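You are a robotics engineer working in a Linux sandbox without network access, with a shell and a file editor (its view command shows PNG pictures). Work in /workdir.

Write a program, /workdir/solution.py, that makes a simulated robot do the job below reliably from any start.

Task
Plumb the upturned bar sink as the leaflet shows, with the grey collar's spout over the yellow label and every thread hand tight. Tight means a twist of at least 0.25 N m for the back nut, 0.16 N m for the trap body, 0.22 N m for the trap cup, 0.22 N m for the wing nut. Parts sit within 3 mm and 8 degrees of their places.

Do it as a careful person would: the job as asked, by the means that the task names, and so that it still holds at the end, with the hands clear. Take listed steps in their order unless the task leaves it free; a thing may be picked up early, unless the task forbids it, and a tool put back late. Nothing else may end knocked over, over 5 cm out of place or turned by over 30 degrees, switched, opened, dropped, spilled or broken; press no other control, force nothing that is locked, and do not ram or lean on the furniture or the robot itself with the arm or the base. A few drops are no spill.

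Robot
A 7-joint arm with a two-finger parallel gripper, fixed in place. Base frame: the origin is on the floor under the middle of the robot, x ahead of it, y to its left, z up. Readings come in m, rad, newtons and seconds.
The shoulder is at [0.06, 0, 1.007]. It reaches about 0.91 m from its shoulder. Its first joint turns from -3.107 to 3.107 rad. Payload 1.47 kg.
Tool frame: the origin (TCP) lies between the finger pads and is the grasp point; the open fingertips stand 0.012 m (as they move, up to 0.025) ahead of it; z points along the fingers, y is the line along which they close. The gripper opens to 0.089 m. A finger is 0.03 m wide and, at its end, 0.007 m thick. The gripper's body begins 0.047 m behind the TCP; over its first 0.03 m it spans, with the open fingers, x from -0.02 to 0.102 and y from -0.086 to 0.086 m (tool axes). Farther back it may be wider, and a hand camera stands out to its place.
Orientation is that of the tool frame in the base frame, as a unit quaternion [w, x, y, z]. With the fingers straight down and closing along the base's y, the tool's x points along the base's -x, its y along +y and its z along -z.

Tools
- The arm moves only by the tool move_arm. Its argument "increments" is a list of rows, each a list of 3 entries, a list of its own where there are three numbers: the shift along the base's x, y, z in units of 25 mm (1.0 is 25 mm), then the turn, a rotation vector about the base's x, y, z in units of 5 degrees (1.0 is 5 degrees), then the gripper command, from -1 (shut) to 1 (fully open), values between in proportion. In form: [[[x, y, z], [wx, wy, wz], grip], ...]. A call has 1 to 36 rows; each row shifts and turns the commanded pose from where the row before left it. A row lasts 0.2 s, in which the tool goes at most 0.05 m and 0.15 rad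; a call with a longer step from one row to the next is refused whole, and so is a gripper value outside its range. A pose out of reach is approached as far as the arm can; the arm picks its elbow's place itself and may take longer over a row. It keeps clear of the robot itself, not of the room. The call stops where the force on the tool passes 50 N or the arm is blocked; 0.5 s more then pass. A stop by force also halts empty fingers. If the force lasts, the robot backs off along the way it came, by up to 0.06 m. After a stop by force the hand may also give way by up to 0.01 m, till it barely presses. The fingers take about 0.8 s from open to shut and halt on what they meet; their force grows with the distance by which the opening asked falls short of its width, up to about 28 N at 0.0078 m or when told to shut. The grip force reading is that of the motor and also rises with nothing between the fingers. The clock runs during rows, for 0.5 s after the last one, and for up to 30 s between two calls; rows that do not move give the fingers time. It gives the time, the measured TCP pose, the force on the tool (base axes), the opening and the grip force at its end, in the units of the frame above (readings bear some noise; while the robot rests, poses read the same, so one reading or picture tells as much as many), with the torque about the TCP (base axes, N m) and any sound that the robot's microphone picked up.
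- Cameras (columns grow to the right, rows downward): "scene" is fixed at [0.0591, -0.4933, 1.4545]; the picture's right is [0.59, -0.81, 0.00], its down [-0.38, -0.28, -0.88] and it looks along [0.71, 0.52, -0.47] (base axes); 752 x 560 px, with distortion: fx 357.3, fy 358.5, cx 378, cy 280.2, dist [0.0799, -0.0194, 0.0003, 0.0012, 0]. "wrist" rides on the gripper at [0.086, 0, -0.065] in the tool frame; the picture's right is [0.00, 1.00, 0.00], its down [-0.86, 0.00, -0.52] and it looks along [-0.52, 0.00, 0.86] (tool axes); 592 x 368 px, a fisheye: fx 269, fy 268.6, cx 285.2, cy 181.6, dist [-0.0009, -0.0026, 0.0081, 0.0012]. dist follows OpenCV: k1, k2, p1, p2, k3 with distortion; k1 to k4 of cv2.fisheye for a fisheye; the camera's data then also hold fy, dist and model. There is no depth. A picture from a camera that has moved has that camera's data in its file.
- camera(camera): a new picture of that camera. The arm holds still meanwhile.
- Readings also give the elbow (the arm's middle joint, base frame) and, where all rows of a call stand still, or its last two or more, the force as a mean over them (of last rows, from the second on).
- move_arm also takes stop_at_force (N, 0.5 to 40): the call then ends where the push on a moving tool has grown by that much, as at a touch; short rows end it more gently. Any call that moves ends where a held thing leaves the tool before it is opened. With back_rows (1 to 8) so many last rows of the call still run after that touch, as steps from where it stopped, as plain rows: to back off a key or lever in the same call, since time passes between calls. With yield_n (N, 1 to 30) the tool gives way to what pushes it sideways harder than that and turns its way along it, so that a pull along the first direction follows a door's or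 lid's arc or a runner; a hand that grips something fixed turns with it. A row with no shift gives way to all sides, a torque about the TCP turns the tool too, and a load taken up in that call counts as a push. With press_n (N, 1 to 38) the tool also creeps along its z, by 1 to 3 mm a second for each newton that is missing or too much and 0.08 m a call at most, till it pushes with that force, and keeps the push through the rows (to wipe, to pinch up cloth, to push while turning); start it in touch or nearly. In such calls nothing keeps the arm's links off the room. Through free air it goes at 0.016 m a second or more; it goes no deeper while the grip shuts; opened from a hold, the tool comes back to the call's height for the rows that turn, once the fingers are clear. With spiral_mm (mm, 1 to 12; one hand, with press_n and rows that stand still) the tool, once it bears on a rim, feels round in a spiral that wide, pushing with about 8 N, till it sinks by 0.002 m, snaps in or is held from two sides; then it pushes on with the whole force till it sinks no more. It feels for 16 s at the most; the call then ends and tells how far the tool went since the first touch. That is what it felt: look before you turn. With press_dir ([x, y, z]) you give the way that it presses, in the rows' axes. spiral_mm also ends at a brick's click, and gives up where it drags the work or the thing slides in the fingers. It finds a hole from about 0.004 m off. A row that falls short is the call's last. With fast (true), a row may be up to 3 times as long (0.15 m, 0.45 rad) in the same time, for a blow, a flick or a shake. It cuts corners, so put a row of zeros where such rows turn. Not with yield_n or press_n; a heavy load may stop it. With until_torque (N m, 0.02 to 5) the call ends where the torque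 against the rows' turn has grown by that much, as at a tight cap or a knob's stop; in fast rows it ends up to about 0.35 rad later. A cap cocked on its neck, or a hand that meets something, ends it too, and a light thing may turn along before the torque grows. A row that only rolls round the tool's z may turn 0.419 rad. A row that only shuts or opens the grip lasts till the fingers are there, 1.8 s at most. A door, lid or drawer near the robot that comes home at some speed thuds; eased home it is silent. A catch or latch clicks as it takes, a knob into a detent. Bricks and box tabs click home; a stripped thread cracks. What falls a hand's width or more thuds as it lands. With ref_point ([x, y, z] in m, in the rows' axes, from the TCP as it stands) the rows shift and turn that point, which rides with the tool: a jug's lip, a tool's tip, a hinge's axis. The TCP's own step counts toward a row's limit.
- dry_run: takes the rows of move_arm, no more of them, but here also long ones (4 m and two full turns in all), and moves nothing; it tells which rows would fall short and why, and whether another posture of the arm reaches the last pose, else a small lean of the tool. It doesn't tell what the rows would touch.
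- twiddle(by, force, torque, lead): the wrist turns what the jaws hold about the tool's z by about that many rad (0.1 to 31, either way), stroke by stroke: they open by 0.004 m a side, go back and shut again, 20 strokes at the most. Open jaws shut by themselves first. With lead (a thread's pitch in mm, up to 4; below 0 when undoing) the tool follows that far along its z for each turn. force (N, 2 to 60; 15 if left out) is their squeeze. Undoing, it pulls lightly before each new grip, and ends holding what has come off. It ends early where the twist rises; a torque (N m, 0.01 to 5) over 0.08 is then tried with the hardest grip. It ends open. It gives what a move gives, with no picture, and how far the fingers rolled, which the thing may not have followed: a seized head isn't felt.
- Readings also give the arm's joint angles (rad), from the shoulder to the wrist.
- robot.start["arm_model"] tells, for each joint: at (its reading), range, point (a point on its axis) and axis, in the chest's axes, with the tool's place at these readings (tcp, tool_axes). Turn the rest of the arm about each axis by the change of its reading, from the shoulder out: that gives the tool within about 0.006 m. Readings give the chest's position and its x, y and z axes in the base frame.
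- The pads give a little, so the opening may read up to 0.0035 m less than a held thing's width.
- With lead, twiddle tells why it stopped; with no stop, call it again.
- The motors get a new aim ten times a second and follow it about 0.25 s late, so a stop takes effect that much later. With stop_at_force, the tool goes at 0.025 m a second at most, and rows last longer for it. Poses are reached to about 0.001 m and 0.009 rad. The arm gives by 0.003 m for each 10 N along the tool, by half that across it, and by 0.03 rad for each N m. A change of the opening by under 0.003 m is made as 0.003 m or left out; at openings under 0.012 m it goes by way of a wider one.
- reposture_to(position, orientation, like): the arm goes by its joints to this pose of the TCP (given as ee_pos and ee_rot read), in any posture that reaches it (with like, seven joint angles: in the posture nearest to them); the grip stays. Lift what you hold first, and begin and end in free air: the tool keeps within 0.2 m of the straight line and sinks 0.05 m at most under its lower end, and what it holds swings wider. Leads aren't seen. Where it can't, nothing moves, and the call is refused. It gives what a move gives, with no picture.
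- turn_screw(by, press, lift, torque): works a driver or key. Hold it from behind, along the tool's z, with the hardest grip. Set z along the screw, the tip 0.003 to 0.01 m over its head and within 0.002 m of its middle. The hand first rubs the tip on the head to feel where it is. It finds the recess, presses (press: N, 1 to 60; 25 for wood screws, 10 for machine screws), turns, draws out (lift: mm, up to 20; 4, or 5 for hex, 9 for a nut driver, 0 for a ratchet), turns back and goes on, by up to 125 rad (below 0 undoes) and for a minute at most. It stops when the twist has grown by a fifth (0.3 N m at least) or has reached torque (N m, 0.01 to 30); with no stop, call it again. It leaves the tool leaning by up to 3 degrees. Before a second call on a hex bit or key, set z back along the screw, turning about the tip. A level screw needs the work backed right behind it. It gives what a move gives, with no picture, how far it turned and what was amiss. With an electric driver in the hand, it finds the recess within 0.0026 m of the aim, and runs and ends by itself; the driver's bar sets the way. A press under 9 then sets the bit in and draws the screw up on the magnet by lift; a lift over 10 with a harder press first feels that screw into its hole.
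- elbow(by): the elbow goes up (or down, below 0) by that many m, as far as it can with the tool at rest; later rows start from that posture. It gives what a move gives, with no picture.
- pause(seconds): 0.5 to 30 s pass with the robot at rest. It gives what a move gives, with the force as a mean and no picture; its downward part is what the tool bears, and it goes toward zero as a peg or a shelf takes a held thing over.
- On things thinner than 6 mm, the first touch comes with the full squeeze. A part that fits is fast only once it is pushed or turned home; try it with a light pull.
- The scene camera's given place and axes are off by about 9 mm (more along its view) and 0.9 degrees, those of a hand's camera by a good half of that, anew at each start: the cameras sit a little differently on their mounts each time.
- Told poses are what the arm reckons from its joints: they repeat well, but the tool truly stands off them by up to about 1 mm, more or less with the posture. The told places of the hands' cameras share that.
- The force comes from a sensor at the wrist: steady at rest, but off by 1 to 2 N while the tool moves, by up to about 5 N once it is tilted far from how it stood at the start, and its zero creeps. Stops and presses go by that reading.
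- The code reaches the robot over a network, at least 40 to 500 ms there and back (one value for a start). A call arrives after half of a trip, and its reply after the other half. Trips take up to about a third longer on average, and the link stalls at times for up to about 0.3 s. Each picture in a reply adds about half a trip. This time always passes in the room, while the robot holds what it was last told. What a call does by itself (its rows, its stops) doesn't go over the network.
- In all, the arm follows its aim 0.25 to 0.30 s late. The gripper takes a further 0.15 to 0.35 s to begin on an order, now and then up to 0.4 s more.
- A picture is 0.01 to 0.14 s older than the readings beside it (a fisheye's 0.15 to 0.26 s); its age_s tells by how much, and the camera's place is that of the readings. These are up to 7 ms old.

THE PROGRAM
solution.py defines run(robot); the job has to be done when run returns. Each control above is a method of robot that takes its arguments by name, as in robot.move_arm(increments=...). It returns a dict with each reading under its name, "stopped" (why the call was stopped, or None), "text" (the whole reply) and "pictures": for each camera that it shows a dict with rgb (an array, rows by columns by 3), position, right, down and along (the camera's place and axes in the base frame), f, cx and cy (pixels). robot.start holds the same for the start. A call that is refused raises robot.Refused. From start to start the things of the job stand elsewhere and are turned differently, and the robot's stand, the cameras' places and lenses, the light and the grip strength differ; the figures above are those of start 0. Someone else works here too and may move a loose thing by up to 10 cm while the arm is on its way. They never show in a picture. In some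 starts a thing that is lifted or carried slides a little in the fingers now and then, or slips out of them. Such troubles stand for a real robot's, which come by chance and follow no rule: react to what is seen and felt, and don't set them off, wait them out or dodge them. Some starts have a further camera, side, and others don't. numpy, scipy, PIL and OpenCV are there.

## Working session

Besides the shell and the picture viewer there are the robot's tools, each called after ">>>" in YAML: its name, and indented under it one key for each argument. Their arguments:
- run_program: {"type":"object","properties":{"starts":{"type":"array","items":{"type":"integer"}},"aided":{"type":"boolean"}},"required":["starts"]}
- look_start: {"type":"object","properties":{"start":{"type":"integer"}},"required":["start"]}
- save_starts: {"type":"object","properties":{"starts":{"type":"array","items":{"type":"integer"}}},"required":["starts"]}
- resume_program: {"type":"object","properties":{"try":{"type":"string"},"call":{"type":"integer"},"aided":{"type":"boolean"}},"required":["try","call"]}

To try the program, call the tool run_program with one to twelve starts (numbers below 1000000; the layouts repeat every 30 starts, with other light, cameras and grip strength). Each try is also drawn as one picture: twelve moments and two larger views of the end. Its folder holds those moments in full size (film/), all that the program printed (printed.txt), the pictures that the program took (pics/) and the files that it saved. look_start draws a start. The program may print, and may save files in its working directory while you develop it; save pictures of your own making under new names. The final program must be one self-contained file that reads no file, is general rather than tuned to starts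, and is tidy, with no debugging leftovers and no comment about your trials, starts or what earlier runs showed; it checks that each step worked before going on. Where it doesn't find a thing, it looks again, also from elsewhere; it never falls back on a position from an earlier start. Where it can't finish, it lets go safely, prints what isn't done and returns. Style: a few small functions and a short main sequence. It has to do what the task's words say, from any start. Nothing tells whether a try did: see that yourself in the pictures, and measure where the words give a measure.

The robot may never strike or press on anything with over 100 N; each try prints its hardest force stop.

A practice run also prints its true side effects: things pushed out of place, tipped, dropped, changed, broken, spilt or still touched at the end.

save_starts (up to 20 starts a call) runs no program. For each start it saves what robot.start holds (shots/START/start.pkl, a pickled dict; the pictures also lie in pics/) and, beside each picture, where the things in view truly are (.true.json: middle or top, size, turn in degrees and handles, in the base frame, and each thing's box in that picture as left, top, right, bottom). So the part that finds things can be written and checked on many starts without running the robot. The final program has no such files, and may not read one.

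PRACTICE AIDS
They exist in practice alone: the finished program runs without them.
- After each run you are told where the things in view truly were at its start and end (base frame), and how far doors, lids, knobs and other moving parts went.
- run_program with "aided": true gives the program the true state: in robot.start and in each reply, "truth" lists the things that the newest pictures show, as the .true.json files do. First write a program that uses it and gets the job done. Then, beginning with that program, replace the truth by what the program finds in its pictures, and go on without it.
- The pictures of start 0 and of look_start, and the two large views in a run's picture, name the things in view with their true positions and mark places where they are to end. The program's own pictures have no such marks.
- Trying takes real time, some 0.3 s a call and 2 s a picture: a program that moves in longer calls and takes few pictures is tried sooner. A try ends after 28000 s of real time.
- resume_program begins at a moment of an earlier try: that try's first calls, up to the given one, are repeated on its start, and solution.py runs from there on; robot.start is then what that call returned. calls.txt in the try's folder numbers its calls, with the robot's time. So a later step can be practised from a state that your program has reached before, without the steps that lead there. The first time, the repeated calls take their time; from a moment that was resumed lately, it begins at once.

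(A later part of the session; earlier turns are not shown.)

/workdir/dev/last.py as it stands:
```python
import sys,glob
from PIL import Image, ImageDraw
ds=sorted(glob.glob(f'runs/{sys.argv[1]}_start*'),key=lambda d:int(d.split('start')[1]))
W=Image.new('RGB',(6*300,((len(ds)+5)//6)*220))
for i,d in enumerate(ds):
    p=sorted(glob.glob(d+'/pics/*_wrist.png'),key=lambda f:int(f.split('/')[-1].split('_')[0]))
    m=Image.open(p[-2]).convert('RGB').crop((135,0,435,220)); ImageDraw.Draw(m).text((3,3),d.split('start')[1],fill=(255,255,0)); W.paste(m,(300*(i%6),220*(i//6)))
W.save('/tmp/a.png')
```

View /tmp/a.png

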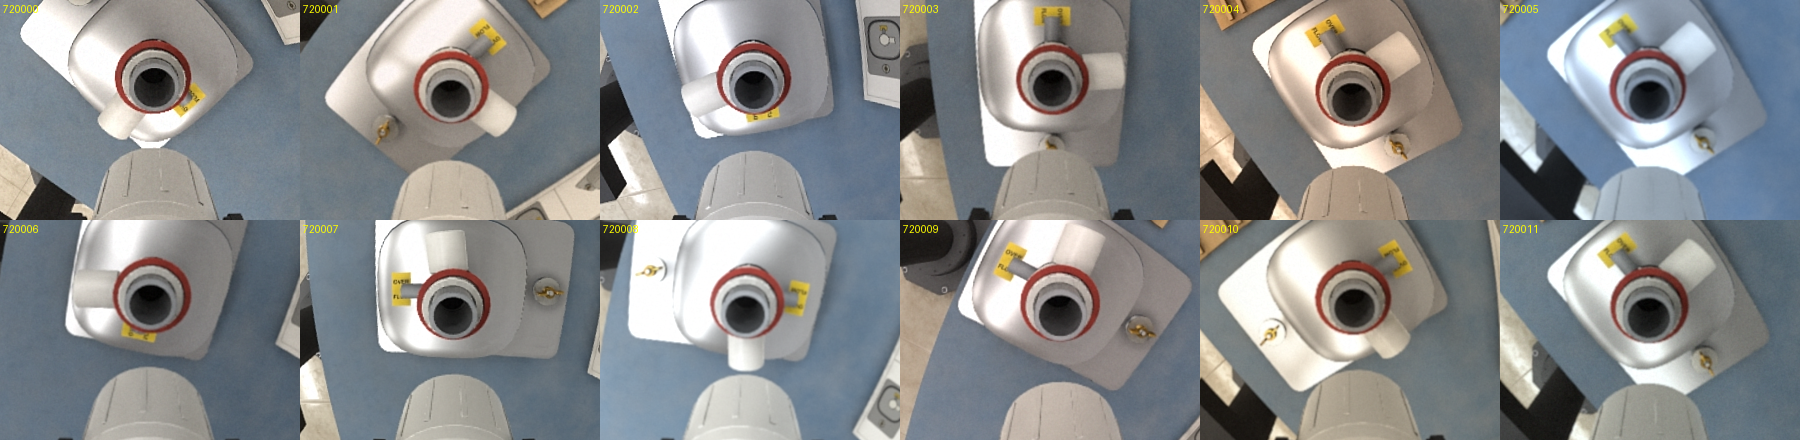

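>>> run_program:
  starts: [720012,720013,720014,720015,720016,720017,720018,720019,720020,720021,720022,720023]

```text
start 720012: the program ran to its end; ended at 1738 s after 807 calls; force stops 0; side effects: none; picture: runs/089_start720012/film.png
truly, at the start (base frame, m): bar sink middle [0.477, 0.195, 0.818], turned -90.0 degrees; black gasket middle [0.476, 0.499, 0.758], turned -86.0 degrees; overflow collar middle [0.662, 0.351, 0.749], turned -65.0 degrees; black gasket middle [0.482, 0.423, 0.758], turned -86.0 degrees; dip tube middle [0.62, 0.002, 0.777], turned 39.0 degrees; red seal middle [0.552, 0.505, 0.758], turned -86.0 degrees; blue washer middle [0.558, 0.429, 0.758], turned -86.0 degrees; clamp disc middle [0.65, 0.128, 0.744], turned -113.0 degrees; back nut middle [0.687, 0.226, 0.746], turned 24.0 degrees; trap body middle [0.521, -0.037, 0.765], turned -71.0 degrees; trap cup middle [0.464, -0.142, 0.768], turned 85.0 degrees; wing nut middle [0.536, -0.119, 0.75], turned 147.0 degrees; seal rest middle [0.517, 0.464, 0.748], turned -86.0 degrees
truly, at the end (base frame, m): bar sink middle [0.478, 0.195, 0.818], turned -90.0 degrees; black gasket middle [0.479, 0.231, 0.865], turned 101.0 degrees; overflow collar middle [0.478, 0.244, 0.854], turned -91.0 degrees; black gasket middle [0.479, 0.23, 0.842], turned 100.0 degrees; dip tube middle [0.479, 0.23, 0.944], turned 162.0 degrees; red seal middle [0.48, 0.23, 0.942], turned 89.0 degrees; blue washer middle [0.479, 0.085, 0.746], turned 88.0 degrees; clamp disc middle [0.479, 0.085, 0.752], turned 144.0 degrees; back nut middle [0.478, 0.23, 0.874], turned -172.0 degrees; trap body middle [0.494, 0.231, 0.919], turned -88.0 degrees; trap cup middle [0.478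, 0.23, 0.973], turned -177.0 degrees; wing nut middle [0.478, 0.085, 0.767], turned -71.0 degrees; seal rest middle [0.517, 0.464, 0.748], turned -86.0 degrees
All parts are fitted.

start 720013: the program ran to its end; ended at 1579 s after 836 calls; force stops 0; side effects: none; picture: runs/089_start720013/film.png
truly, at the start (base frame, m): bar sink middle [0.495, 0.162, 0.818], turned -7.0 degrees; black gasket middle [0.516, 0.444, 0.758], turned -102.0 degrees; overflow collar middle [0.721, 0.333, 0.749], turned 113.0 degrees; black gasket middle [0.5, 0.369, 0.758], turned -102.0 degrees; dip tube middle [0.519, -0.238, 0.777], turned -22.0 degrees; red seal middle [0.59, 0.428, 0.758], turned -102.0 degrees; blue washer middle [0.574, 0.354, 0.758], turned -102.0 degrees; clamp disc middle [0.705, -0.193, 0.744], turned 42.0 degrees; back nut middle [0.503, 0.574, 0.746], turned 108.0 degrees; trap body middle [0.552, -0.14, 0.765], turned 14.0 degrees; trap cup middle [0.721, -0.026, 0.768], turned -16.0 degrees; wing nut middle [0.373, -0.08, 0.75], turned 27.0 degrees; seal rest middle [0.545, 0.399, 0.748], turned -102.0 degrees
truly, at the end (base frame, m): bar sink middle [0.491, 0.167, 0.818], turned -6.0 degrees; black gasket middle [0.456, 0.171, 0.865], turned 90.0 degrees; overflow collar middle [0.443, 0.172, 0.854], turned -7.0 degrees; black gasket middle [0.457, 0.17, 0.842], turned 96.0 degrees; dip tube middle [0.456, 0.17, 0.944], turned 91.0 degrees; red seal middle [0.456, 0.17, 0.942], turned 72.0 degrees; blue washer middle [0.6, 0.156, 0.746], turned 172.0 degrees; clamp disc middle [0.601, 0.157, 0.752], turned 53.0 degrees; back nut middle [0.456, 0.171, 0.874], turned -54.0 degrees; trap body middle [0.458,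 0.186, 0.919], turned -6.0 degrees; trap cup middle [0.456, 0.171, 0.973], turned 96.0 degrees; wing nut middle [0.6, 0.157, 0.767], turned 8.0 degrees; seal rest middle [0.545, 0.399, 0.748], turned -102.0 degrees
All parts are fitted.

start 720014: the program ran to its end; ended at 1598 s after 821 calls; force stops 0; side effects: none; picture: runs/089_start720014/film.png
truly, at the start (base frame, m): bar sink middle [0.46, 0.238, 0.818], turned -86.0 degrees; black gasket middle [0.388, 0.559, 0.758], turned -87.0 degrees; overflow collar middle [0.709, 0.523, 0.749], turned -28.0 degrees; black gasket middle [0.391, 0.484, 0.758], turned -87.0 degrees; dip tube middle [0.541, -0.162, 0.777], turned -19.0 degrees; red seal middle [0.464, 0.563, 0.758], turned -87.0 degrees; blue washer middle [0.467, 0.487, 0.758], turned -87.0 degrees; clamp disc middle [0.465, -0.041, 0.744], turned 72.0 degrees; back nut middle [0.581, 0.498, 0.746], turned -122.0 degrees; trap body middle [0.631, -0.062, 0.765], turned 104.0 degrees; trap cup middle [0.343, -0.014, 0.768], turned 170.0 degrees; wing nut middle [0.646, 0.188, 0.75], turned 145.0 degrees; seal rest middle [0.427, 0.523, 0.748], turned -87.0 degrees
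truly, at the end (base frame, m): bar sink middle [0.459, 0.237, 0.818], turned -86.0 degrees; black gasket middle [0.457, 0.272, 0.865], turned 106.0 degrees; overflow collar middle [0.456, 0.285, 0.854], turned -87.0 degrees; black gasket middle [0.457, 0.273, 0.842], turned 114.0 degrees; dip tube middle [0.457, 0.272, 0.944], turned 80.0 degrees; red seal middle [0.457, 0.273, 0.942], turned 102.0 degrees; blue washer middle [0.467, 0.127, 0.746], turned 97.0 degrees; clamp disc middle [0.467, 0.127, 0.752], turned -9.0 degrees; back nut middle [0.457, 0.272, 0.874], turned -91.0 degrees; trap body middle [0.472, 0.274, 0.919], turned -84.0 degrees; trap cup middle [0.457, 0.272, 0.973], turned -132.0 degrees; wing nut middle [0.467, 0.128, 0.767], turned 107.0 degrees
All parts are fitted.

start 720015: the program ran to its end; ended at 1751 s after 940 calls; force stops 0; side effects: none; picture: runs/089_start720015/film.png
truly, at the start (base frame, m): bar sink middle [0.513, 0.096, 0.818], turned -93.0 degrees; black gasket middle [0.506, 0.398, 0.758], turned -91.0 degrees; overflow collar middle [0.751, 0.256, 0.749], turned -171.0 degrees; black gasket middle [0.505, 0.322, 0.758], turned -91.0 degrees; dip tube middle [0.684, 0.032, 0.777], turned -122.0 degrees; red seal middle [0.582, 0.396, 0.758], turned -91.0 degrees; blue washer middle [0.581, 0.32, 0.758], turned -91.0 degrees; clamp disc middle [0.73, 0.165, 0.744], turned -34.0 degrees; back nut middle [0.732, 0.426, 0.746], turned 62.0 degrees; trap body middle [0.558, -0.365, 0.765], turned -19.0 degrees; trap cup middle [0.66, -0.163, 0.768], turned 65.0 degrees; wing nut middle [0.715, -0.048, 0.75], turned -75.0 degrees
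truly, at the end (base frame, m): bar sink middle [0.513, 0.097, 0.818], turned -93.0 degrees; black gasket middle [0.516, 0.132, 0.865], turned 91.0 degrees; overflow collar middle [0.516, 0.146, 0.854], turned -93.0 degrees; black gasket middle [0.516, 0.131, 0.842], turned 89.0 degrees; red seal middle [0.516, 0.132, 0.942], turned 86.0 degrees; clamp disc middle [0.509, -0.013, 0.752], turned -139.0 degrees; back nut middle [0.515, 0.132, 0.874], turned 96.0 degrees; trap body middle [0.53, 0.131, 0.919], turned -93.0 degrees; trap cup middle [0.515, 0.132, 0.973], turned -173.0 degrees; wing nut middle [0.508, -0.013, 0.767], turned -75.0 degrees; seal rest middle [0.543, 0.359, 0.748], turned -91.0 degrees
wing nut: a move was stopped (the held thing left the tool; the commanded pose is now the measured one)
All parts are fitted.

start 720016: the program ran to its end; ended at 1602 s after 811 calls; force stops 0; side effects: none; picture: runs/089_start720016/film.png
truly, at the start (base frame, m): bar sink middle [0.492, 0.126, 0.818], turned -78.0 degrees; black gasket middle [0.498, 0.465, 0.758], turned -103.0 degrees; overflow collar middle [0.709, 0.185, 0.749], turned -65.0 degrees; black gasket middle [0.481, 0.391, 0.758], turned -103.0 degrees; dip tube middle [0.75, 0.078, 0.777], turned 85.0 degrees; red seal middle [0.572, 0.448, 0.758], turned -103.0 degrees; blue washer middle [0.555, 0.373, 0.758], turned -103.0 degrees; clamp disc middle [0.545, -0.182, 0.744], turned -126.0 degrees; back nut middle [0.728, 0.445, 0.746], turned -134.0 degrees; trap body middle [0.438, -0.261, 0.765], turned 166.0 degrees; trap cup middle [0.659, -0.209, 0.768], turned 89.0 degrees; wing nut middle [0.682, -0.031, 0.75], turned 129.0 degrees
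truly, at the end (base frame, m): bar sink middle [0.493, 0.126, 0.818], turned -78.0 degrees; black gasket middle [0.486, 0.16, 0.865], turned 99.0 degrees; overflow collar middle [0.483, 0.174, 0.854], turned -78.0 degrees; black gasket middle [0.487, 0.16, 0.842], turned 101.0 degrees; red seal middle [0.487, 0.16, 0.942], turned 86.0 degrees; clamp disc middle [0.515, 0.019, 0.752], turned 176.0 degrees; back nut middle [0.486, 0.16, 0.874], turned 82.0 degrees; trap body middle [0.501, 0.163, 0.919], turned -79.0 degrees; trap cup middle [0.486, 0.16, 0.973], turned -141.0 degrees; wing nut middle [0.515, 0.018, 0.767], turned 125.0 degrees
All parts are fitted.

start 720017: the program ran to its end; ended at 2754 s after 1211 calls; force stops 0; side effects: none; picture: runs/089_start720017/film.png
truly, at the start (base frame, m): bar sink middle [0.52, 0.091, 0.818], turned -180.0 degrees; black gasket middle [0.338, 0.356, 0.758], turned -87.0 degrees; overflow collar middle [0.407, 0.509, 0.749], turned -159.0 degrees; black gasket middle [0.342, 0.28, 0.758], turned -87.0 degrees; dip tube middle [0.544, -0.208, 0.777], turned 106.0 degrees; red seal middle [0.414, 0.36, 0.758], turned -87.0 degrees; blue washer middle [0.418, 0.284, 0.758], turned -87.0 degrees; clamp disc middle [0.354, -0.148, 0.744], turned 142.0 degrees; back nut middle [0.618, 0.477, 0.746], turned -169.0 degrees; trap body middle [0.699, -0.186, 0.765], turned -106.0 degrees; trap cup middle [0.499, -0.1, 0.768], turned -21.0 degrees; wing nut middle [0.421, -0.149, 0.75], turned 157.0 degrees; seal rest middle [0.378, 0.32, 0.748], turned -87.0 degrees
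truly, at the end (base frame, m): bar sink middle [0.52, 0.091, 0.818], turned -180.0 degrees; black gasket middle [0.556, 0.091, 0.865], turned 115.0 degrees; overflow collar middle [0.57, 0.09, 0.854], turned -180.0 degrees; black gasket middle [0.556, 0.091, 0.842], turned 150.0 degrees; dip tube middle [0.556, 0.091, 0.944], turned -161.0 degrees; red seal middle [0.556, 0.092, 0.942], turned 111.0 degrees; blue washer middle [0.41, 0.091, 0.746], turned -2.0 degrees; clamp disc middle [0.411, 0.091, 0.752], turned -13.0 degrees; back nut middle [0.555, 0.091, 0.874], turned 49.0 degrees; trap body middle [0.556, 0.075, 0.919], turned -178.0 degrees; trap cup middle [0.555, 0.091, 0.973], turned 55.0 degrees; wing nut middle [0.41, 0.09, 0.767], turned -168.0 degrees; waste leaflet middle [0.859, 0.174, 0.873], turned -108.0 degrees
back nut: a move was stopped (the held thing left the tool; the commanded pose is now the measured one)
trap body: a move was stopped (the held thing left the tool; the commanded pose is now the measured one)
trap body: it is not where it was seen
trap body: the fingers did not close on it
trap body: the lift was stopped (stopped in row 5: the held thing left the tool; the commanded pose is now the measured one)
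trap cup: a move was stopped (the held thing left the tool; the commanded pose is now the measured one)
All parts are fitted.

start 720018: the program ran to its end; ended at 1517 s after 884 calls; force stops 0; side effects: none; picture: runs/089_start720018/film.png
truly, at the start (base frame, m): bar sink middle [0.561, 0.159, 0.818], turned -90.0 degrees; black gasket middle [0.5, 0.438, 0.758], turned -90.0 degrees; overflow collar middle [0.664, 0.488, 0.749], turned -102.0 degrees; black gasket middle [0.5, 0.362, 0.758], turned -90.0 degrees; dip tube middle [0.812, -0.215, 0.777], turned 74.0 degrees; red seal middle [0.576, 0.438, 0.758], turned -90.0 degrees; clamp disc middle [0.752, 0.096, 0.744], turned -160.0 degrees; back nut middle [0.812, 0.415, 0.746], turned -77.0 degrees; trap body middle [0.589, -0.073, 0.765], turned -125.0 degrees; trap cup middle [0.678, -0.276, 0.768], turned 18.0 degrees; wing nut middle [0.763, -0.126, 0.75], turned -83.0 degrees
truly, at the end (base frame, m): bar sink middle [0.56, 0.159, 0.818], turned -90.0 degrees; black gasket middle [0.561, 0.194, 0.865], turned 94.0 degrees; overflow collar middle [0.561, 0.208, 0.854], turned -91.0 degrees; black gasket middle [0.561, 0.194, 0.842], turned 128.0 degrees; clamp disc middle [0.561, 0.05, 0.752], turned 147.0 degrees; back nut middle [0.56, 0.194, 0.874], turned -77.0 degrees; trap body middle [0.576, 0.194, 0.919], turned -89.0 degrees; trap cup middle [0.56, 0.194, 0.973], turned 120.0 degrees; wing nut middle [0.56, 0.049, 0.767], turned -74.0 degrees; seal rest middle [0.538, 0.4, 0.748], turned -90.0 degrees
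All parts are fitted.

start 720019: the program ran to its end; ended at 1548 s after 849 calls; force stops 0; side effects: none; picture: runs/089_start720019/film.png
truly, at the start (base frame, m): bar sink middle [0.556, 0.165, 0.818], turned 3.0 degrees; black gasket middle [0.543, 0.462, 0.758], turned -103.0 degrees; overflow collar middle [0.748, 0.383, 0.749], turned 107.0 degrees; black gasket middle [0.526, 0.388, 0.758], turned -103.0 degrees; dip tube middle [0.473, -0.053, 0.777], turned -123.0 degrees; red seal middle [0.617, 0.445, 0.758], turned -103.0 degrees; blue washer middle [0.6, 0.371, 0.758], turned -103.0 degrees; clamp disc middle [0.675, -0.066, 0.744], turned 127.0 degrees; back nut middle [0.553, 0.577, 0.746], turned -157.0 degrees; trap body middle [0.448, -0.159, 0.765], turned -151.0 degrees; trap cup middle [0.76, -0.086, 0.768], turned -109.0 degrees; wing nut middle [0.734, -0.208, 0.75], turned 2.0 degrees; seal rest middle [0.572, 0.417, 0.748], turned -103.0 degrees
truly, at the end (base frame, m): bar sink middle [0.556, 0.165, 0.818], turned 3.0 degrees; black gasket middle [0.521, 0.164, 0.865], turned 97.0 degrees; overflow collar middle [0.508, 0.163, 0.854], turned 1.0 degrees; black gasket middle [0.521, 0.163, 0.842], turned 100.0 degrees; dip tube middle [0.521, 0.163, 0.944], turned -36.0 degrees; red seal middle [0.522, 0.163, 0.942], turned 91.0 degrees; clamp disc middle [0.666, 0.171, 0.752], turned 137.0 degrees; back nut middle [0.521, 0.164, 0.874], turned 40.0 degrees; trap body middle [0.52, 0.179, 0.919], turned 3.0 degrees; trap cup middle [0.521, 0.164, 0.973], turned 8.0 degrees; wing nut middle [0.666, 0.171, 0.767], turned 11.0 degrees
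All parts are fitted.

start 720020: the program ran to its end; ended at 1389 s after 828 calls; force stops 0; side effects: none; picture: runs/089_start720020/film.png
truly, at the start (base frame, m): bar sink middle [0.511, 0.205, 0.818], turned -97.0 degrees; black gasket middle [0.464, 0.503, 0.758], turned -89.0 degrees; overflow collar middle [0.724, 0.416, 0.749], turned -27.0 degrees; black gasket middle [0.465, 0.427, 0.758], turned -89.0 degrees; dip tube middle [0.657, -0.031, 0.777], turned -168.0 degrees; red seal middle [0.54, 0.504, 0.758], turned -89.0 degrees; blue washer middle [0.541, 0.428, 0.758], turned -89.0 degrees; clamp disc middle [0.494, -0.187, 0.744], turned 118.0 degrees; back nut middle [0.639, 0.642, 0.746], turned 68.0 degrees; trap body middle [0.509, -0.04, 0.765], turned -11.0 degrees; trap cup middle [0.723, 0.174, 0.768], turned 79.0 degrees; wing nut middle [0.7, -0.088, 0.75], turned 8.0 degrees
truly, at the end (base frame, m): bar sink middle [0.51, 0.204, 0.818], turned -97.0 degrees; black gasket middle [0.514, 0.24, 0.865], turned 102.0 degrees; overflow collar middle [0.515, 0.252, 0.854], turned -96.0 degrees; black gasket middle [0.515, 0.239, 0.842], turned 106.0 degrees; clamp disc middle [0.497, 0.096, 0.752], turned 43.0 degrees; back nut middle [0.514, 0.239, 0.874], turned -176.0 degrees; trap body middle [0.53, 0.237, 0.919], turned -96.0 degrees; trap cup middle [0.514, 0.239, 0.973], turned -178.0 degrees; wing nut middle [0.497, 0.095, 0.767], turned 98.0 degrees; seal rest middle [0.502, 0.465, 0.748], turned -89.0 degrees
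All parts are fitted.

start 720021: the program ran to its end; ended at 1463 s after 863 calls; force stops 0; side effects: none; picture: runs/089_start720021/film.png
truly, at the start (base frame, m): bar sink middle [0.623, 0.105, 0.818], turned 6.0 degrees; black gasket middle [0.513, 0.384, 0.758], turned -93.0 degrees; overflow collar middle [0.723, 0.516, 0.749], turned 148.0 degrees; black gasket middle [0.509, 0.308, 0.758], turned -93.0 degrees; dip tube middle [0.841, -0.117, 0.777], turned -134.0 degrees; red seal middle [0.589, 0.38, 0.758], turned -93.0 degrees; blue washer middle [0.585, 0.304, 0.758], turned -93.0 degrees; clamp disc middle [0.49, -0.174, 0.744], turned 163.0 degrees; back nut middle [0.687, 0.385, 0.746], turned -69.0 degrees; trap body middle [0.594, -0.142, 0.765], turned -100.0 degrees; trap cup middle [0.627, -0.315, 0.768], turned 64.0 degrees; wing nut middle [0.686, -0.076, 0.75], turned 173.0 degrees
truly, at the end (base frame, m): bar sink middle [0.623, 0.105, 0.818], turned 6.0 degrees; black gasket middle [0.589, 0.102, 0.865], turned 119.0 degrees; overflow collar middle [0.574, 0.1, 0.854], turned 6.0 degrees; black gasket middle [0.588, 0.102, 0.842], turned 123.0 degrees; clamp disc middle [0.733, 0.117, 0.752], turned -168.0 degrees; back nut middle [0.588, 0.101, 0.874], turned -103.0 degrees; trap body middle [0.587, 0.117, 0.919], turned 6.0 degrees; trap cup middle [0.588, 0.101, 0.973], turned 161.0 degrees; wing nut middle [0.733, 0.117, 0.767], turned -161.0 degrees; seal rest middle [0.549, 0.344, 0.748], turned -93.0 degrees
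All parts are fitted.

start 720022: the program ran to its end; ended at 1824 s after 908 calls; force stops 0; side effects: none; picture: runs/089_start720022/film.png
truly, at the start (base frame, m): bar sink middle [0.615, 0.149, 0.818], turned 166.0 degrees; black gasket middle [0.523, 0.425, 0.758], turned -52.0 degrees; overflow collar middle [0.738, 0.363, 0.749], turned 84.0 degrees; black gasket middle [0.57, 0.365, 0.758], turned -52.0 degrees; dip tube middle [0.505, -0.224, 0.777], turned -34.0 degrees; red seal middle [0.583, 0.471, 0.758], turned -52.0 degrees; blue washer middle [0.63, 0.411, 0.758], turned -52.0 degrees; clamp disc middle [0.691, -0.238, 0.744], turned 16.0 degrees; back nut middle [0.769, 0.479, 0.746], turned 179.0 degrees; trap body middle [0.665, -0.114, 0.765], turned -29.0 degrees; trap cup middle [0.513, -0.079, 0.768], turned 55.0 degrees; wing nut middle [0.555, -0.17, 0.75], turned 16.0 degrees
truly, at the end (base frame, m): bar sink middle [0.613, 0.148, 0.818], turned 166.0 degrees; black gasket middle [0.648, 0.14, 0.865], turned 116.0 degrees; overflow collar middle [0.66, 0.136, 0.854], turned 165.0 degrees; black gasket middle [0.648, 0.14, 0.842], turned -59.0 degrees; dip tube middle [0.647, 0.139, 0.944], turned 67.0 degrees; red seal middle [0.648, 0.138, 0.942], turned 73.0 degrees; blue washer middle [0.506, 0.175, 0.746], turned 164.0 degrees; clamp disc middle [0.507, 0.175, 0.752], turned -156.0 degrees; back nut middle [0.647, 0.139, 0.874], turned -88.0 degrees; trap body middle [0.643, 0.124, 0.919], turned 166.0 degrees; trap cup middle [0.647, 0.139, 0.973], turned 101.0 degrees; wing nut middle [0.506, 0.175, 0.767], turned 3.0 degrees
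overflow collar: the lift was stopped (stopped in row 1: the held thing left the tool; the commanded pose is now the measured one)
overflow collar: the hand did not get through (stopped in row 1: the held thing left the tool; the commanded pose is now the measured one)
All parts are fitted.

start 720023: the program ran to its end; ended at 1694 s after 920 calls; force stops 0; side effects: none; picture: runs/089_start720023/film.png
truly, at the start (base frame, m): bar sink middle [0.516, 0.094, 0.818], turned -91.0 degrees; black gasket middle [0.436, 0.383, 0.758], turned -93.0 degrees; overflow collar middle [0.726, 0.197, 0.749], turned 95.0 degrees; black gasket middle [0.432, 0.307, 0.758], turned -93.0 degrees; dip tube middle [0.641, -0.275, 0.777], turned -109.0 degrees; red seal middle [0.512, 0.379, 0.758], turned -93.0 degrees; blue washer middle [0.508, 0.303, 0.758], turned -93.0 degrees; clamp disc middle [0.551, -0.306, 0.744], turned 62.0 degrees; back nut middle [0.609, 0.366, 0.746], turned 122.0 degrees; trap body middle [0.671, -0.127, 0.765], turned 157.0 degrees; trap cup middle [0.433, -0.17, 0.768], turned 82.0 degrees; wing nut middle [0.518, -0.164, 0.75], turned -79.0 degrees; seal rest middle [0.472, 0.343, 0.748], turned -93.0 degrees
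truly, at the end (base frame, m): bar sink middle [0.516, 0.093, 0.818], turned -91.0 degrees; black gasket middle [0.517, 0.129, 0.842], turned 119.0 degrees; overflow collar middle [0.518, 0.142, 0.854], turned -91.0 degrees; black gasket middle [0.517, 0.128, 0.865], turned 129.0 degrees; dip tube middle [0.518, 0.128, 0.944], turned 31.0 degrees; red seal middle [0.518, 0.128, 0.942], turned 65.0 degrees; blue washer middle [0.514, -0.017, 0.746], turned 99.0 degrees; clamp disc middle [0.515, -0.016, 0.752], turned 13.0 degrees; back nut middle [0.517, 0.128, 0.874], turned 23.0 degrees; trap body middle [0.533, 0.129, 0.919], turned -89.0 degrees; trap cup middle [0.517, 0.128, 0.973], turned 179.0 degrees; wing nut middle [0.514, -0.017, 0.767], turned -73.0 degrees; seal rest middle [0.472, 0.343, 0.748], turned -93.0 degrees
clamp disc: the fingers did not close on it
trap body: the lift was stopped (stopped in row 2: the held thing left the tool; the commanded pose is now the measured one)
red seal: a move was stopped (the held thing left the tool; the commanded pose is now the measured one)
All parts are fitted.
```

```bash
cd /workdir && cmp solution.py /tmp/final_088.py && echo same && python3 dev/last.py 089
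```

```text
same
```

View /tmp/a.png

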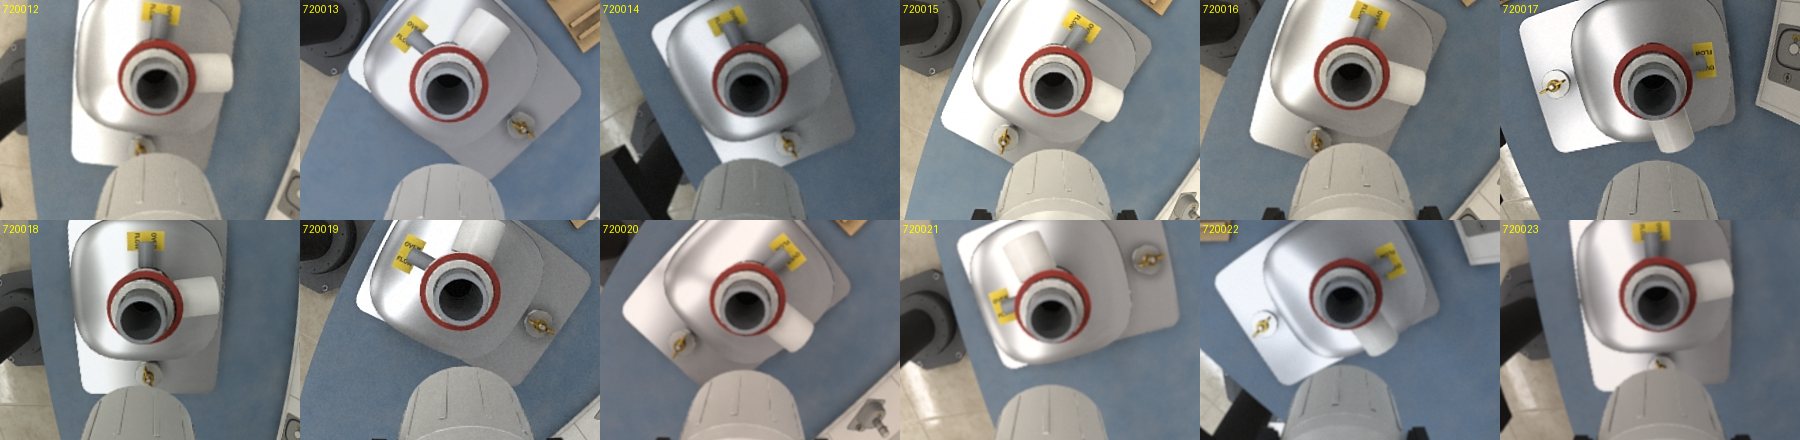

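>>> run_program:
  starts: [720024,720025,720026,720027,720028,720029]

```text
start 720024: the program ran to its end; ended at 1720 s after 872 calls; force stops 0; side effects: none; picture: runs/090_start720024/film.png
truly, at the start (base frame, m): bar sink middle [0.495, 0.125, 0.818], turned -90.0 degrees; black gasket middle [0.395, 0.429, 0.758], turned -92.0 degrees; overflow collar middle [0.725, 0.239, 0.749], turned 69.0 degrees; black gasket middle [0.392, 0.353, 0.758], turned -92.0 degrees; dip tube middle [0.689, -0.157, 0.777], turned 7.0 degrees; red seal middle [0.471, 0.426, 0.758], turned -92.0 degrees; blue washer middle [0.468, 0.35, 0.758], turned -92.0 degrees; clamp disc middle [0.69, 0.077, 0.744], turned -68.0 degrees; back nut middle [0.745, 0.43, 0.746], turned 62.0 degrees; trap body middle [0.597, -0.083, 0.765], turned 178.0 degrees; trap cup middle [0.577, -0.23, 0.768], turned -125.0 degrees; wing nut middle [0.677, 0.004, 0.75], turned -83.0 degrees; seal rest middle [0.432, 0.389, 0.748], turned -92.0 degrees
truly, at the end (base frame, m): bar sink middle [0.495, 0.124, 0.818], turned -90.0 degrees; black gasket middle [0.496, 0.16, 0.865], turned 134.0 degrees; overflow collar middle [0.494, 0.173, 0.854], turned -89.0 degrees; black gasket middle [0.496, 0.159, 0.842], turned 133.0 degrees; dip tube middle [0.495, 0.159, 0.944], turned 132.0 degrees; red seal middle [0.494, 0.16, 0.942], turned 88.0 degrees; blue washer middle [0.495, 0.014, 0.746], turned 92.0 degrees; clamp disc middle [0.496, 0.014, 0.752], turned 167.0 degrees; back nut middle [0.495, 0.159, 0.874], turned -89.0 degrees; trap body middle [0.511, 0.159, 0.919], turned -90.0 degrees; trap cup middle [0.495, 0.159, 0.973], turned -23.0 degrees; wing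 nut middle [0.496, 0.014, 0.767], turned 106.0 degrees; seal rest middle [0.432, 0.389, 0.748], turned -92.0 degrees
trap body: the fingers met something on the way down
All parts are fitted.

start 720025: the program ran to its end; ended at 1534 s after 921 calls; force stops 0; side effects: none; picture: runs/090_start720025/film.png
truly, at the start (base frame, m): bar sink middle [0.577, 0.195, 0.818], turned -90.0 degrees; black gasket middle [0.519, 0.479, 0.758], turned -70.0 degrees; overflow collar middle [0.775, 0.223, 0.749], turned 85.0 degrees; black gasket middle [0.544, 0.408, 0.758], turned -70.0 degrees; dip tube middle [0.75, 0.092, 0.777], turned 147.0 degrees; red seal middle [0.59, 0.505, 0.758], turned -70.0 degrees; blue washer middle [0.616, 0.434, 0.758], turned -70.0 degrees; clamp disc middle [0.525, -0.127, 0.744], turned -19.0 degrees; back nut middle [0.754, 0.366, 0.746], turned -127.0 degrees; trap body middle [0.715, -0.087, 0.765], turned 81.0 degrees; trap cup middle [0.5, -0.007, 0.768], turned 94.0 degrees; wing nut middle [0.588, -0.037, 0.75], turned 134.0 degrees
truly, at the end (base frame, m): bar sink middle [0.576, 0.195, 0.818], turned -91.0 degrees; black gasket middle [0.576, 0.229, 0.842], turned 105.0 degrees; overflow collar middle [0.577, 0.243, 0.854], turned -91.0 degrees; black gasket middle [0.576, 0.23, 0.865], turned 102.0 degrees; dip tube middle [0.576, 0.229, 0.944], turned -101.0 degrees; red seal middle [0.576, 0.23, 0.942], turned 100.0 degrees; clamp disc middle [0.575, 0.085, 0.752], turned -93.0 degrees; back nut middle [0.576, 0.23, 0.874], turned -138.0 degrees; trap body middle [0.592, 0.229, 0.919], turned -91.0 degrees; trap cup middle [0.576, 0.23, 0.973], turned 135.0 degrees; wing nut middle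 [0.575, 0.085, 0.767], turned 106.0 degrees; seal rest middle [0.567, 0.457, 0.748], turned -70.0 degrees
back nut: the fingers did not close on it
All parts are fitted.

start 720026: the program ran to its end; ended at 1471 s after 817 calls; force stops 0; side effects: none; picture: runs/090_start720026/film.png
truly, at the start (base frame, m): bar sink middle [0.451, 0.3, 0.818], turned -86.0 degrees; black gasket middle [0.379, 0.628, 0.758], turned -99.0 degrees; overflow collar middle [0.594, 0.598, 0.749], turned -1.0 degrees; black gasket middle [0.366, 0.553, 0.758], turned -99.0 degrees; dip tube middle [0.662, 0.235, 0.777], turned 93.0 degrees; red seal middle [0.454, 0.616, 0.758], turned -99.0 degrees; blue washer middle [0.441, 0.541, 0.758], turned -99.0 degrees; clamp disc middle [0.433, 0.057, 0.744], turned 101.0 degrees; back nut middle [0.698, 0.489, 0.746], turned -91.0 degrees; trap body middle [0.551, 0.046, 0.765], turned -42.0 degrees; trap cup middle [0.525, -0.087, 0.768], turned 41.0 degrees; wing nut middle [0.352, 0.053, 0.75], turned 107.0 degrees
truly, at the end (base frame, m): bar sink middle [0.449, 0.299, 0.818], turned -86.0 degrees; black gasket middle [0.448, 0.334, 0.865], turned 120.0 degrees; overflow collar middle [0.446, 0.347, 0.854], turned -87.0 degrees; black gasket middle [0.448, 0.334, 0.842], turned 115.0 degrees; red seal middle [0.446, 0.333, 0.942], turned -172.0 degrees; clamp disc middle [0.456, 0.189, 0.752], turned 6.0 degrees; back nut middle [0.447, 0.333, 0.874], turned 99.0 degrees; trap body middle [0.463, 0.335, 0.919], turned -86.0 degrees; trap cup middle [0.447, 0.333, 0.973], turned 149.0 degrees; wing nut middle [0.457, 0.189, 0.767], turned 115.0 degrees
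All parts are fitted.

start 720027: the program ran to its end; ended at 1753 s after 892 calls; force stops 0; side effects: none; picture: runs/090_start720027/film.png
truly, at the start (base frame, m): bar sink middle [0.537, 0.201, 0.818], turned -90.0 degrees; black gasket middle [0.488, 0.48, 0.758], turned -90.0 degrees; overflow collar middle [0.799, 0.404, 0.749], turned 12.0 degrees; black gasket middle [0.488, 0.404, 0.758], turned -90.0 degrees; dip tube middle [0.387, 0.011, 0.777], turned -35.0 degrees; red seal middle [0.564, 0.48, 0.758], turned -90.0 degrees; blue washer middle [0.564, 0.404, 0.758], turned -90.0 degrees; clamp disc middle [0.52, -0.063, 0.744], turned 81.0 degrees; back nut middle [0.684, 0.537, 0.746], turned 180.0 degrees; trap body middle [0.646, -0.075, 0.765], turned 109.0 degrees; trap cup middle [0.434, -0.087, 0.768], turned -31.0 degrees; wing nut middle [0.672, 0.014, 0.75], turned 80.0 degrees
truly, at the end (base frame, m): bar sink middle [0.537, 0.201, 0.818], turned -90.0 degrees; black gasket middle [0.537, 0.236, 0.865], turned 99.0 degrees; overflow collar middle [0.537, 0.25, 0.854], turned -90.0 degrees; black gasket middle [0.537, 0.236, 0.842], turned 99.0 degrees; dip tube middle [0.538, 0.236, 0.944], turned -17.0 degrees; red seal middle [0.538, 0.236, 0.942], turned 88.0 degrees; blue washer middle [0.537, 0.092, 0.746], turned 90.0 degrees; clamp disc middle [0.537, 0.091, 0.752], turned -2.0 degrees; back nut middle [0.537, 0.236, 0.874], turned 31.0 degrees; trap body middle [0.553, 0.236, 0.919], turned -90.0 degrees; trap cup middle [0.537, 0.236, 0.973], turned 25.0 degrees; wing nut middle [0.537, 0.091, 0.767], turned -75.0 degrees; seal rest middle [0.526, 0.442, 0.748], turned -90.0 degrees; waste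 leaflet middle [0.852, 0.125, 0.873], turned -82.0 degrees
dip tube: it does not go down over its place
All parts are fitted.

start 720028: the program ran to its end; ended at 1418 s after 839 calls; force stops 0; side effects: none; picture: runs/090_start720028/film.png
truly, at the start (base frame, m): bar sink middle [0.587, 0.123, 0.818], turned -91.0 degrees; black gasket middle [0.53, 0.493, 0.758], turned -107.0 degrees; overflow collar middle [0.781, 0.04, 0.749], turned -112.0 degrees; black gasket middle [0.508, 0.421, 0.758], turned -107.0 degrees; dip tube middle [0.41, 0.033, 0.777], turned 149.0 degrees; red seal middle [0.603, 0.472, 0.758], turned -107.0 degrees; blue washer middle [0.581, 0.399, 0.758], turned -107.0 degrees; clamp disc middle [0.618, -0.22, 0.744], turned 143.0 degrees; back nut middle [0.798, 0.266, 0.746], turned 141.0 degrees; trap body middle [0.465, -0.166, 0.765], turned 119.0 degrees; trap cup middle [0.772, -0.073, 0.768], turned 47.0 degrees; wing nut middle [0.488, -0.065, 0.75], turned 2.0 degrees
truly, at the end (base frame, m): bar sink middle [0.587, 0.123, 0.818], turned -91.0 degrees; black gasket middle [0.588, 0.158, 0.865], turned 91.0 degrees; overflow collar middle [0.587, 0.173, 0.854], turned -91.0 degrees; black gasket middle [0.588, 0.158, 0.842], turned 121.0 degrees; red seal middle [0.588, 0.158, 0.942], turned 82.0 degrees; clamp disc middle [0.584, 0.013, 0.752], turned 73.0 degrees; back nut middle [0.587, 0.158, 0.874], turned -65.0 degrees; trap body middle [0.603, 0.158, 0.919], turned -91.0 degrees; trap cup middle [0.587, 0.158, 0.973], turned 101.0 degrees; wing nut middle [0.584, 0.013, 0.767], turned -72.0 degrees
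All parts are fitted.

start 720029: the program ran to its end; ended at 1480 s after 816 calls; force stops 0; side effects: none; picture: runs/090_start720029/film.png
truly, at the start (base frame, m): bar sink middle [0.577, 0.095, 0.818], turned -90.0 degrees; black gasket middle [0.507, 0.413, 0.758], turned -98.0 degrees; overflow collar middle [0.802, 0.403, 0.749], turned 172.0 degrees; black gasket middle [0.497, 0.338, 0.758], turned -98.0 degrees; dip tube middle [0.449, -0.151, 0.777], turned 167.0 degrees; red seal middle [0.582, 0.403, 0.758], turned -98.0 degrees; blue washer middle [0.572, 0.328, 0.758], turned -98.0 degrees; clamp disc middle [0.602, -0.21, 0.744], turned -152.0 degrees; back nut middle [0.799, 0.19, 0.746], turned -49.0 degrees; trap body middle [0.774, 0.01, 0.765], turned 103.0 degrees; trap cup middle [0.687, -0.218, 0.768], turned -81.0 degrees; wing nut middle [0.418, 0.153, 0.75], turned 129.0 degrees
truly, at the end (base frame, m): bar sink middle [0.578, 0.095, 0.818], turned -90.0 degrees; black gasket middle [0.579, 0.13, 0.865], turned 123.0 degrees; overflow collar middle [0.579, 0.144, 0.854], turned -90.0 degrees; black gasket middle [0.579, 0.13, 0.842], turned 128.0 degrees; red seal middle [0.579, 0.131, 0.942], turned 88.0 degrees; clamp disc middle [0.579, -0.015, 0.752], turned 138.0 degrees; back nut middle [0.578, 0.13, 0.874], turned -47.0 degrees; trap body middle [0.594, 0.13, 0.919], turned -91.0 degrees; trap cup middle [0.578, 0.13, 0.973], turned 43.0 degrees; wing nut middle [0.578, -0.015, 0.767], turned -74.0 degrees; seal rest middle [0.54, 0.371, 0.748], turned -98.0 degrees
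All parts are fitted.
```

```bash
cd /workdir && cmp solution.py /tmp/final_088.py && echo same && python3 dev/last.py 090; grep -h -v "All parts" runs/08[89]_*/printed.txt runs/090_*/printed.txt | sed -E 's/^[a-z ]+: //; s/.*held thing left.*/SLIP/' | sort | uniq -c; grep -l "held thing left" runs/08[89]_*/printed.txt runs/090_*/printed.txt | wc -l; head -22 solution.py; grep -niE "debug|trial|start [0-9]|earlier run|todo" solution.py
```

```text
same
     11 SLIP
      1 it does not go down over its place
      1 it is not where it was seen
      5 the fingers did not close on it
      2 the fingers met something on the way down
5
"""Plumb an upturned bar sink as its leaflet shows, by the wrist camera and by touch.

Poses are 4 x 4 matrices in the base frame; lengths are in m, angles in rad.
"""
from contextlib import suppress
from dataclasses import dataclass, replace
from functools import partial
from itertools import islice, product

import cv2
import numpy as np
from numpy.linalg import inv, norm
from scipy.optimize import least_squares
from scipy.spatial import ConvexHull
from scipy.spatial.transform import Rotation


class Trouble(Exception):
    """A step did not work."""


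# ---------------------------------------------------------------- geometry
```

View /tmp/a.png

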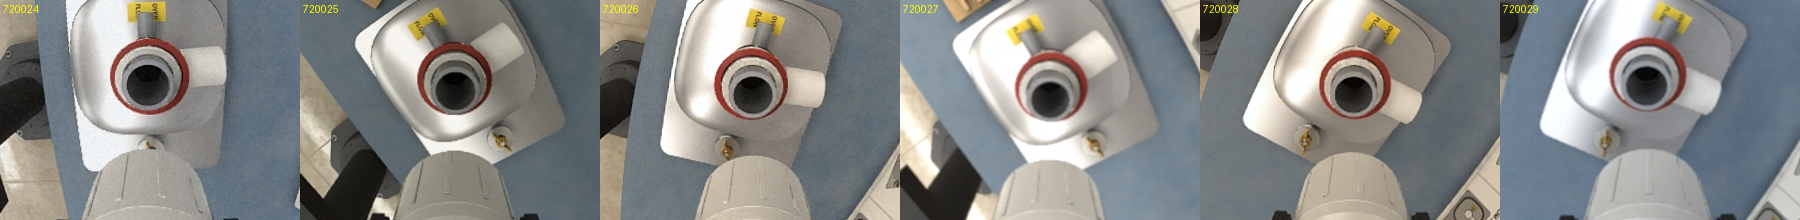

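View /workdir/runs/090_start720029/film.png

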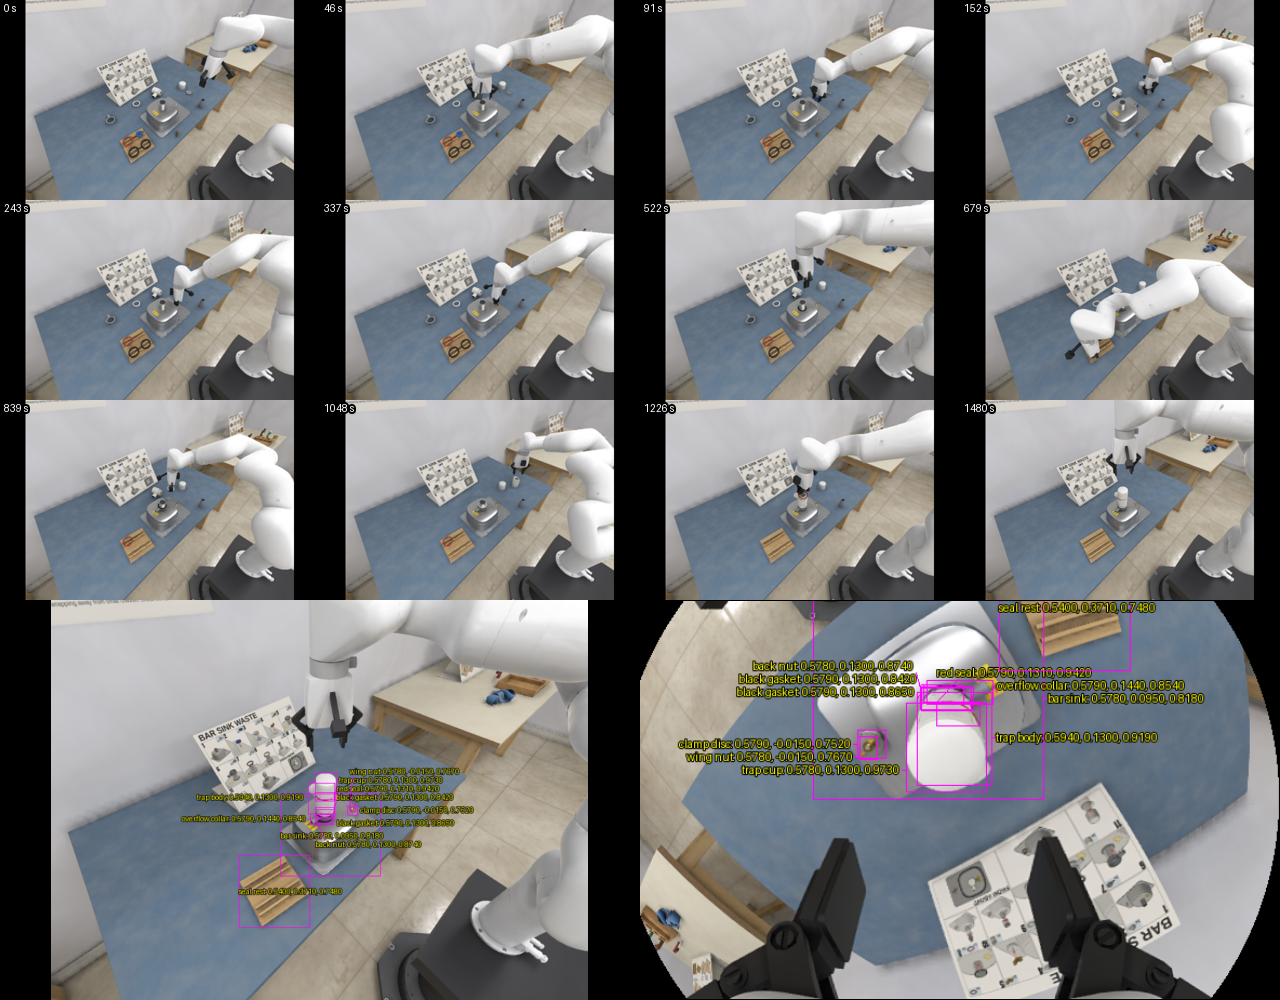

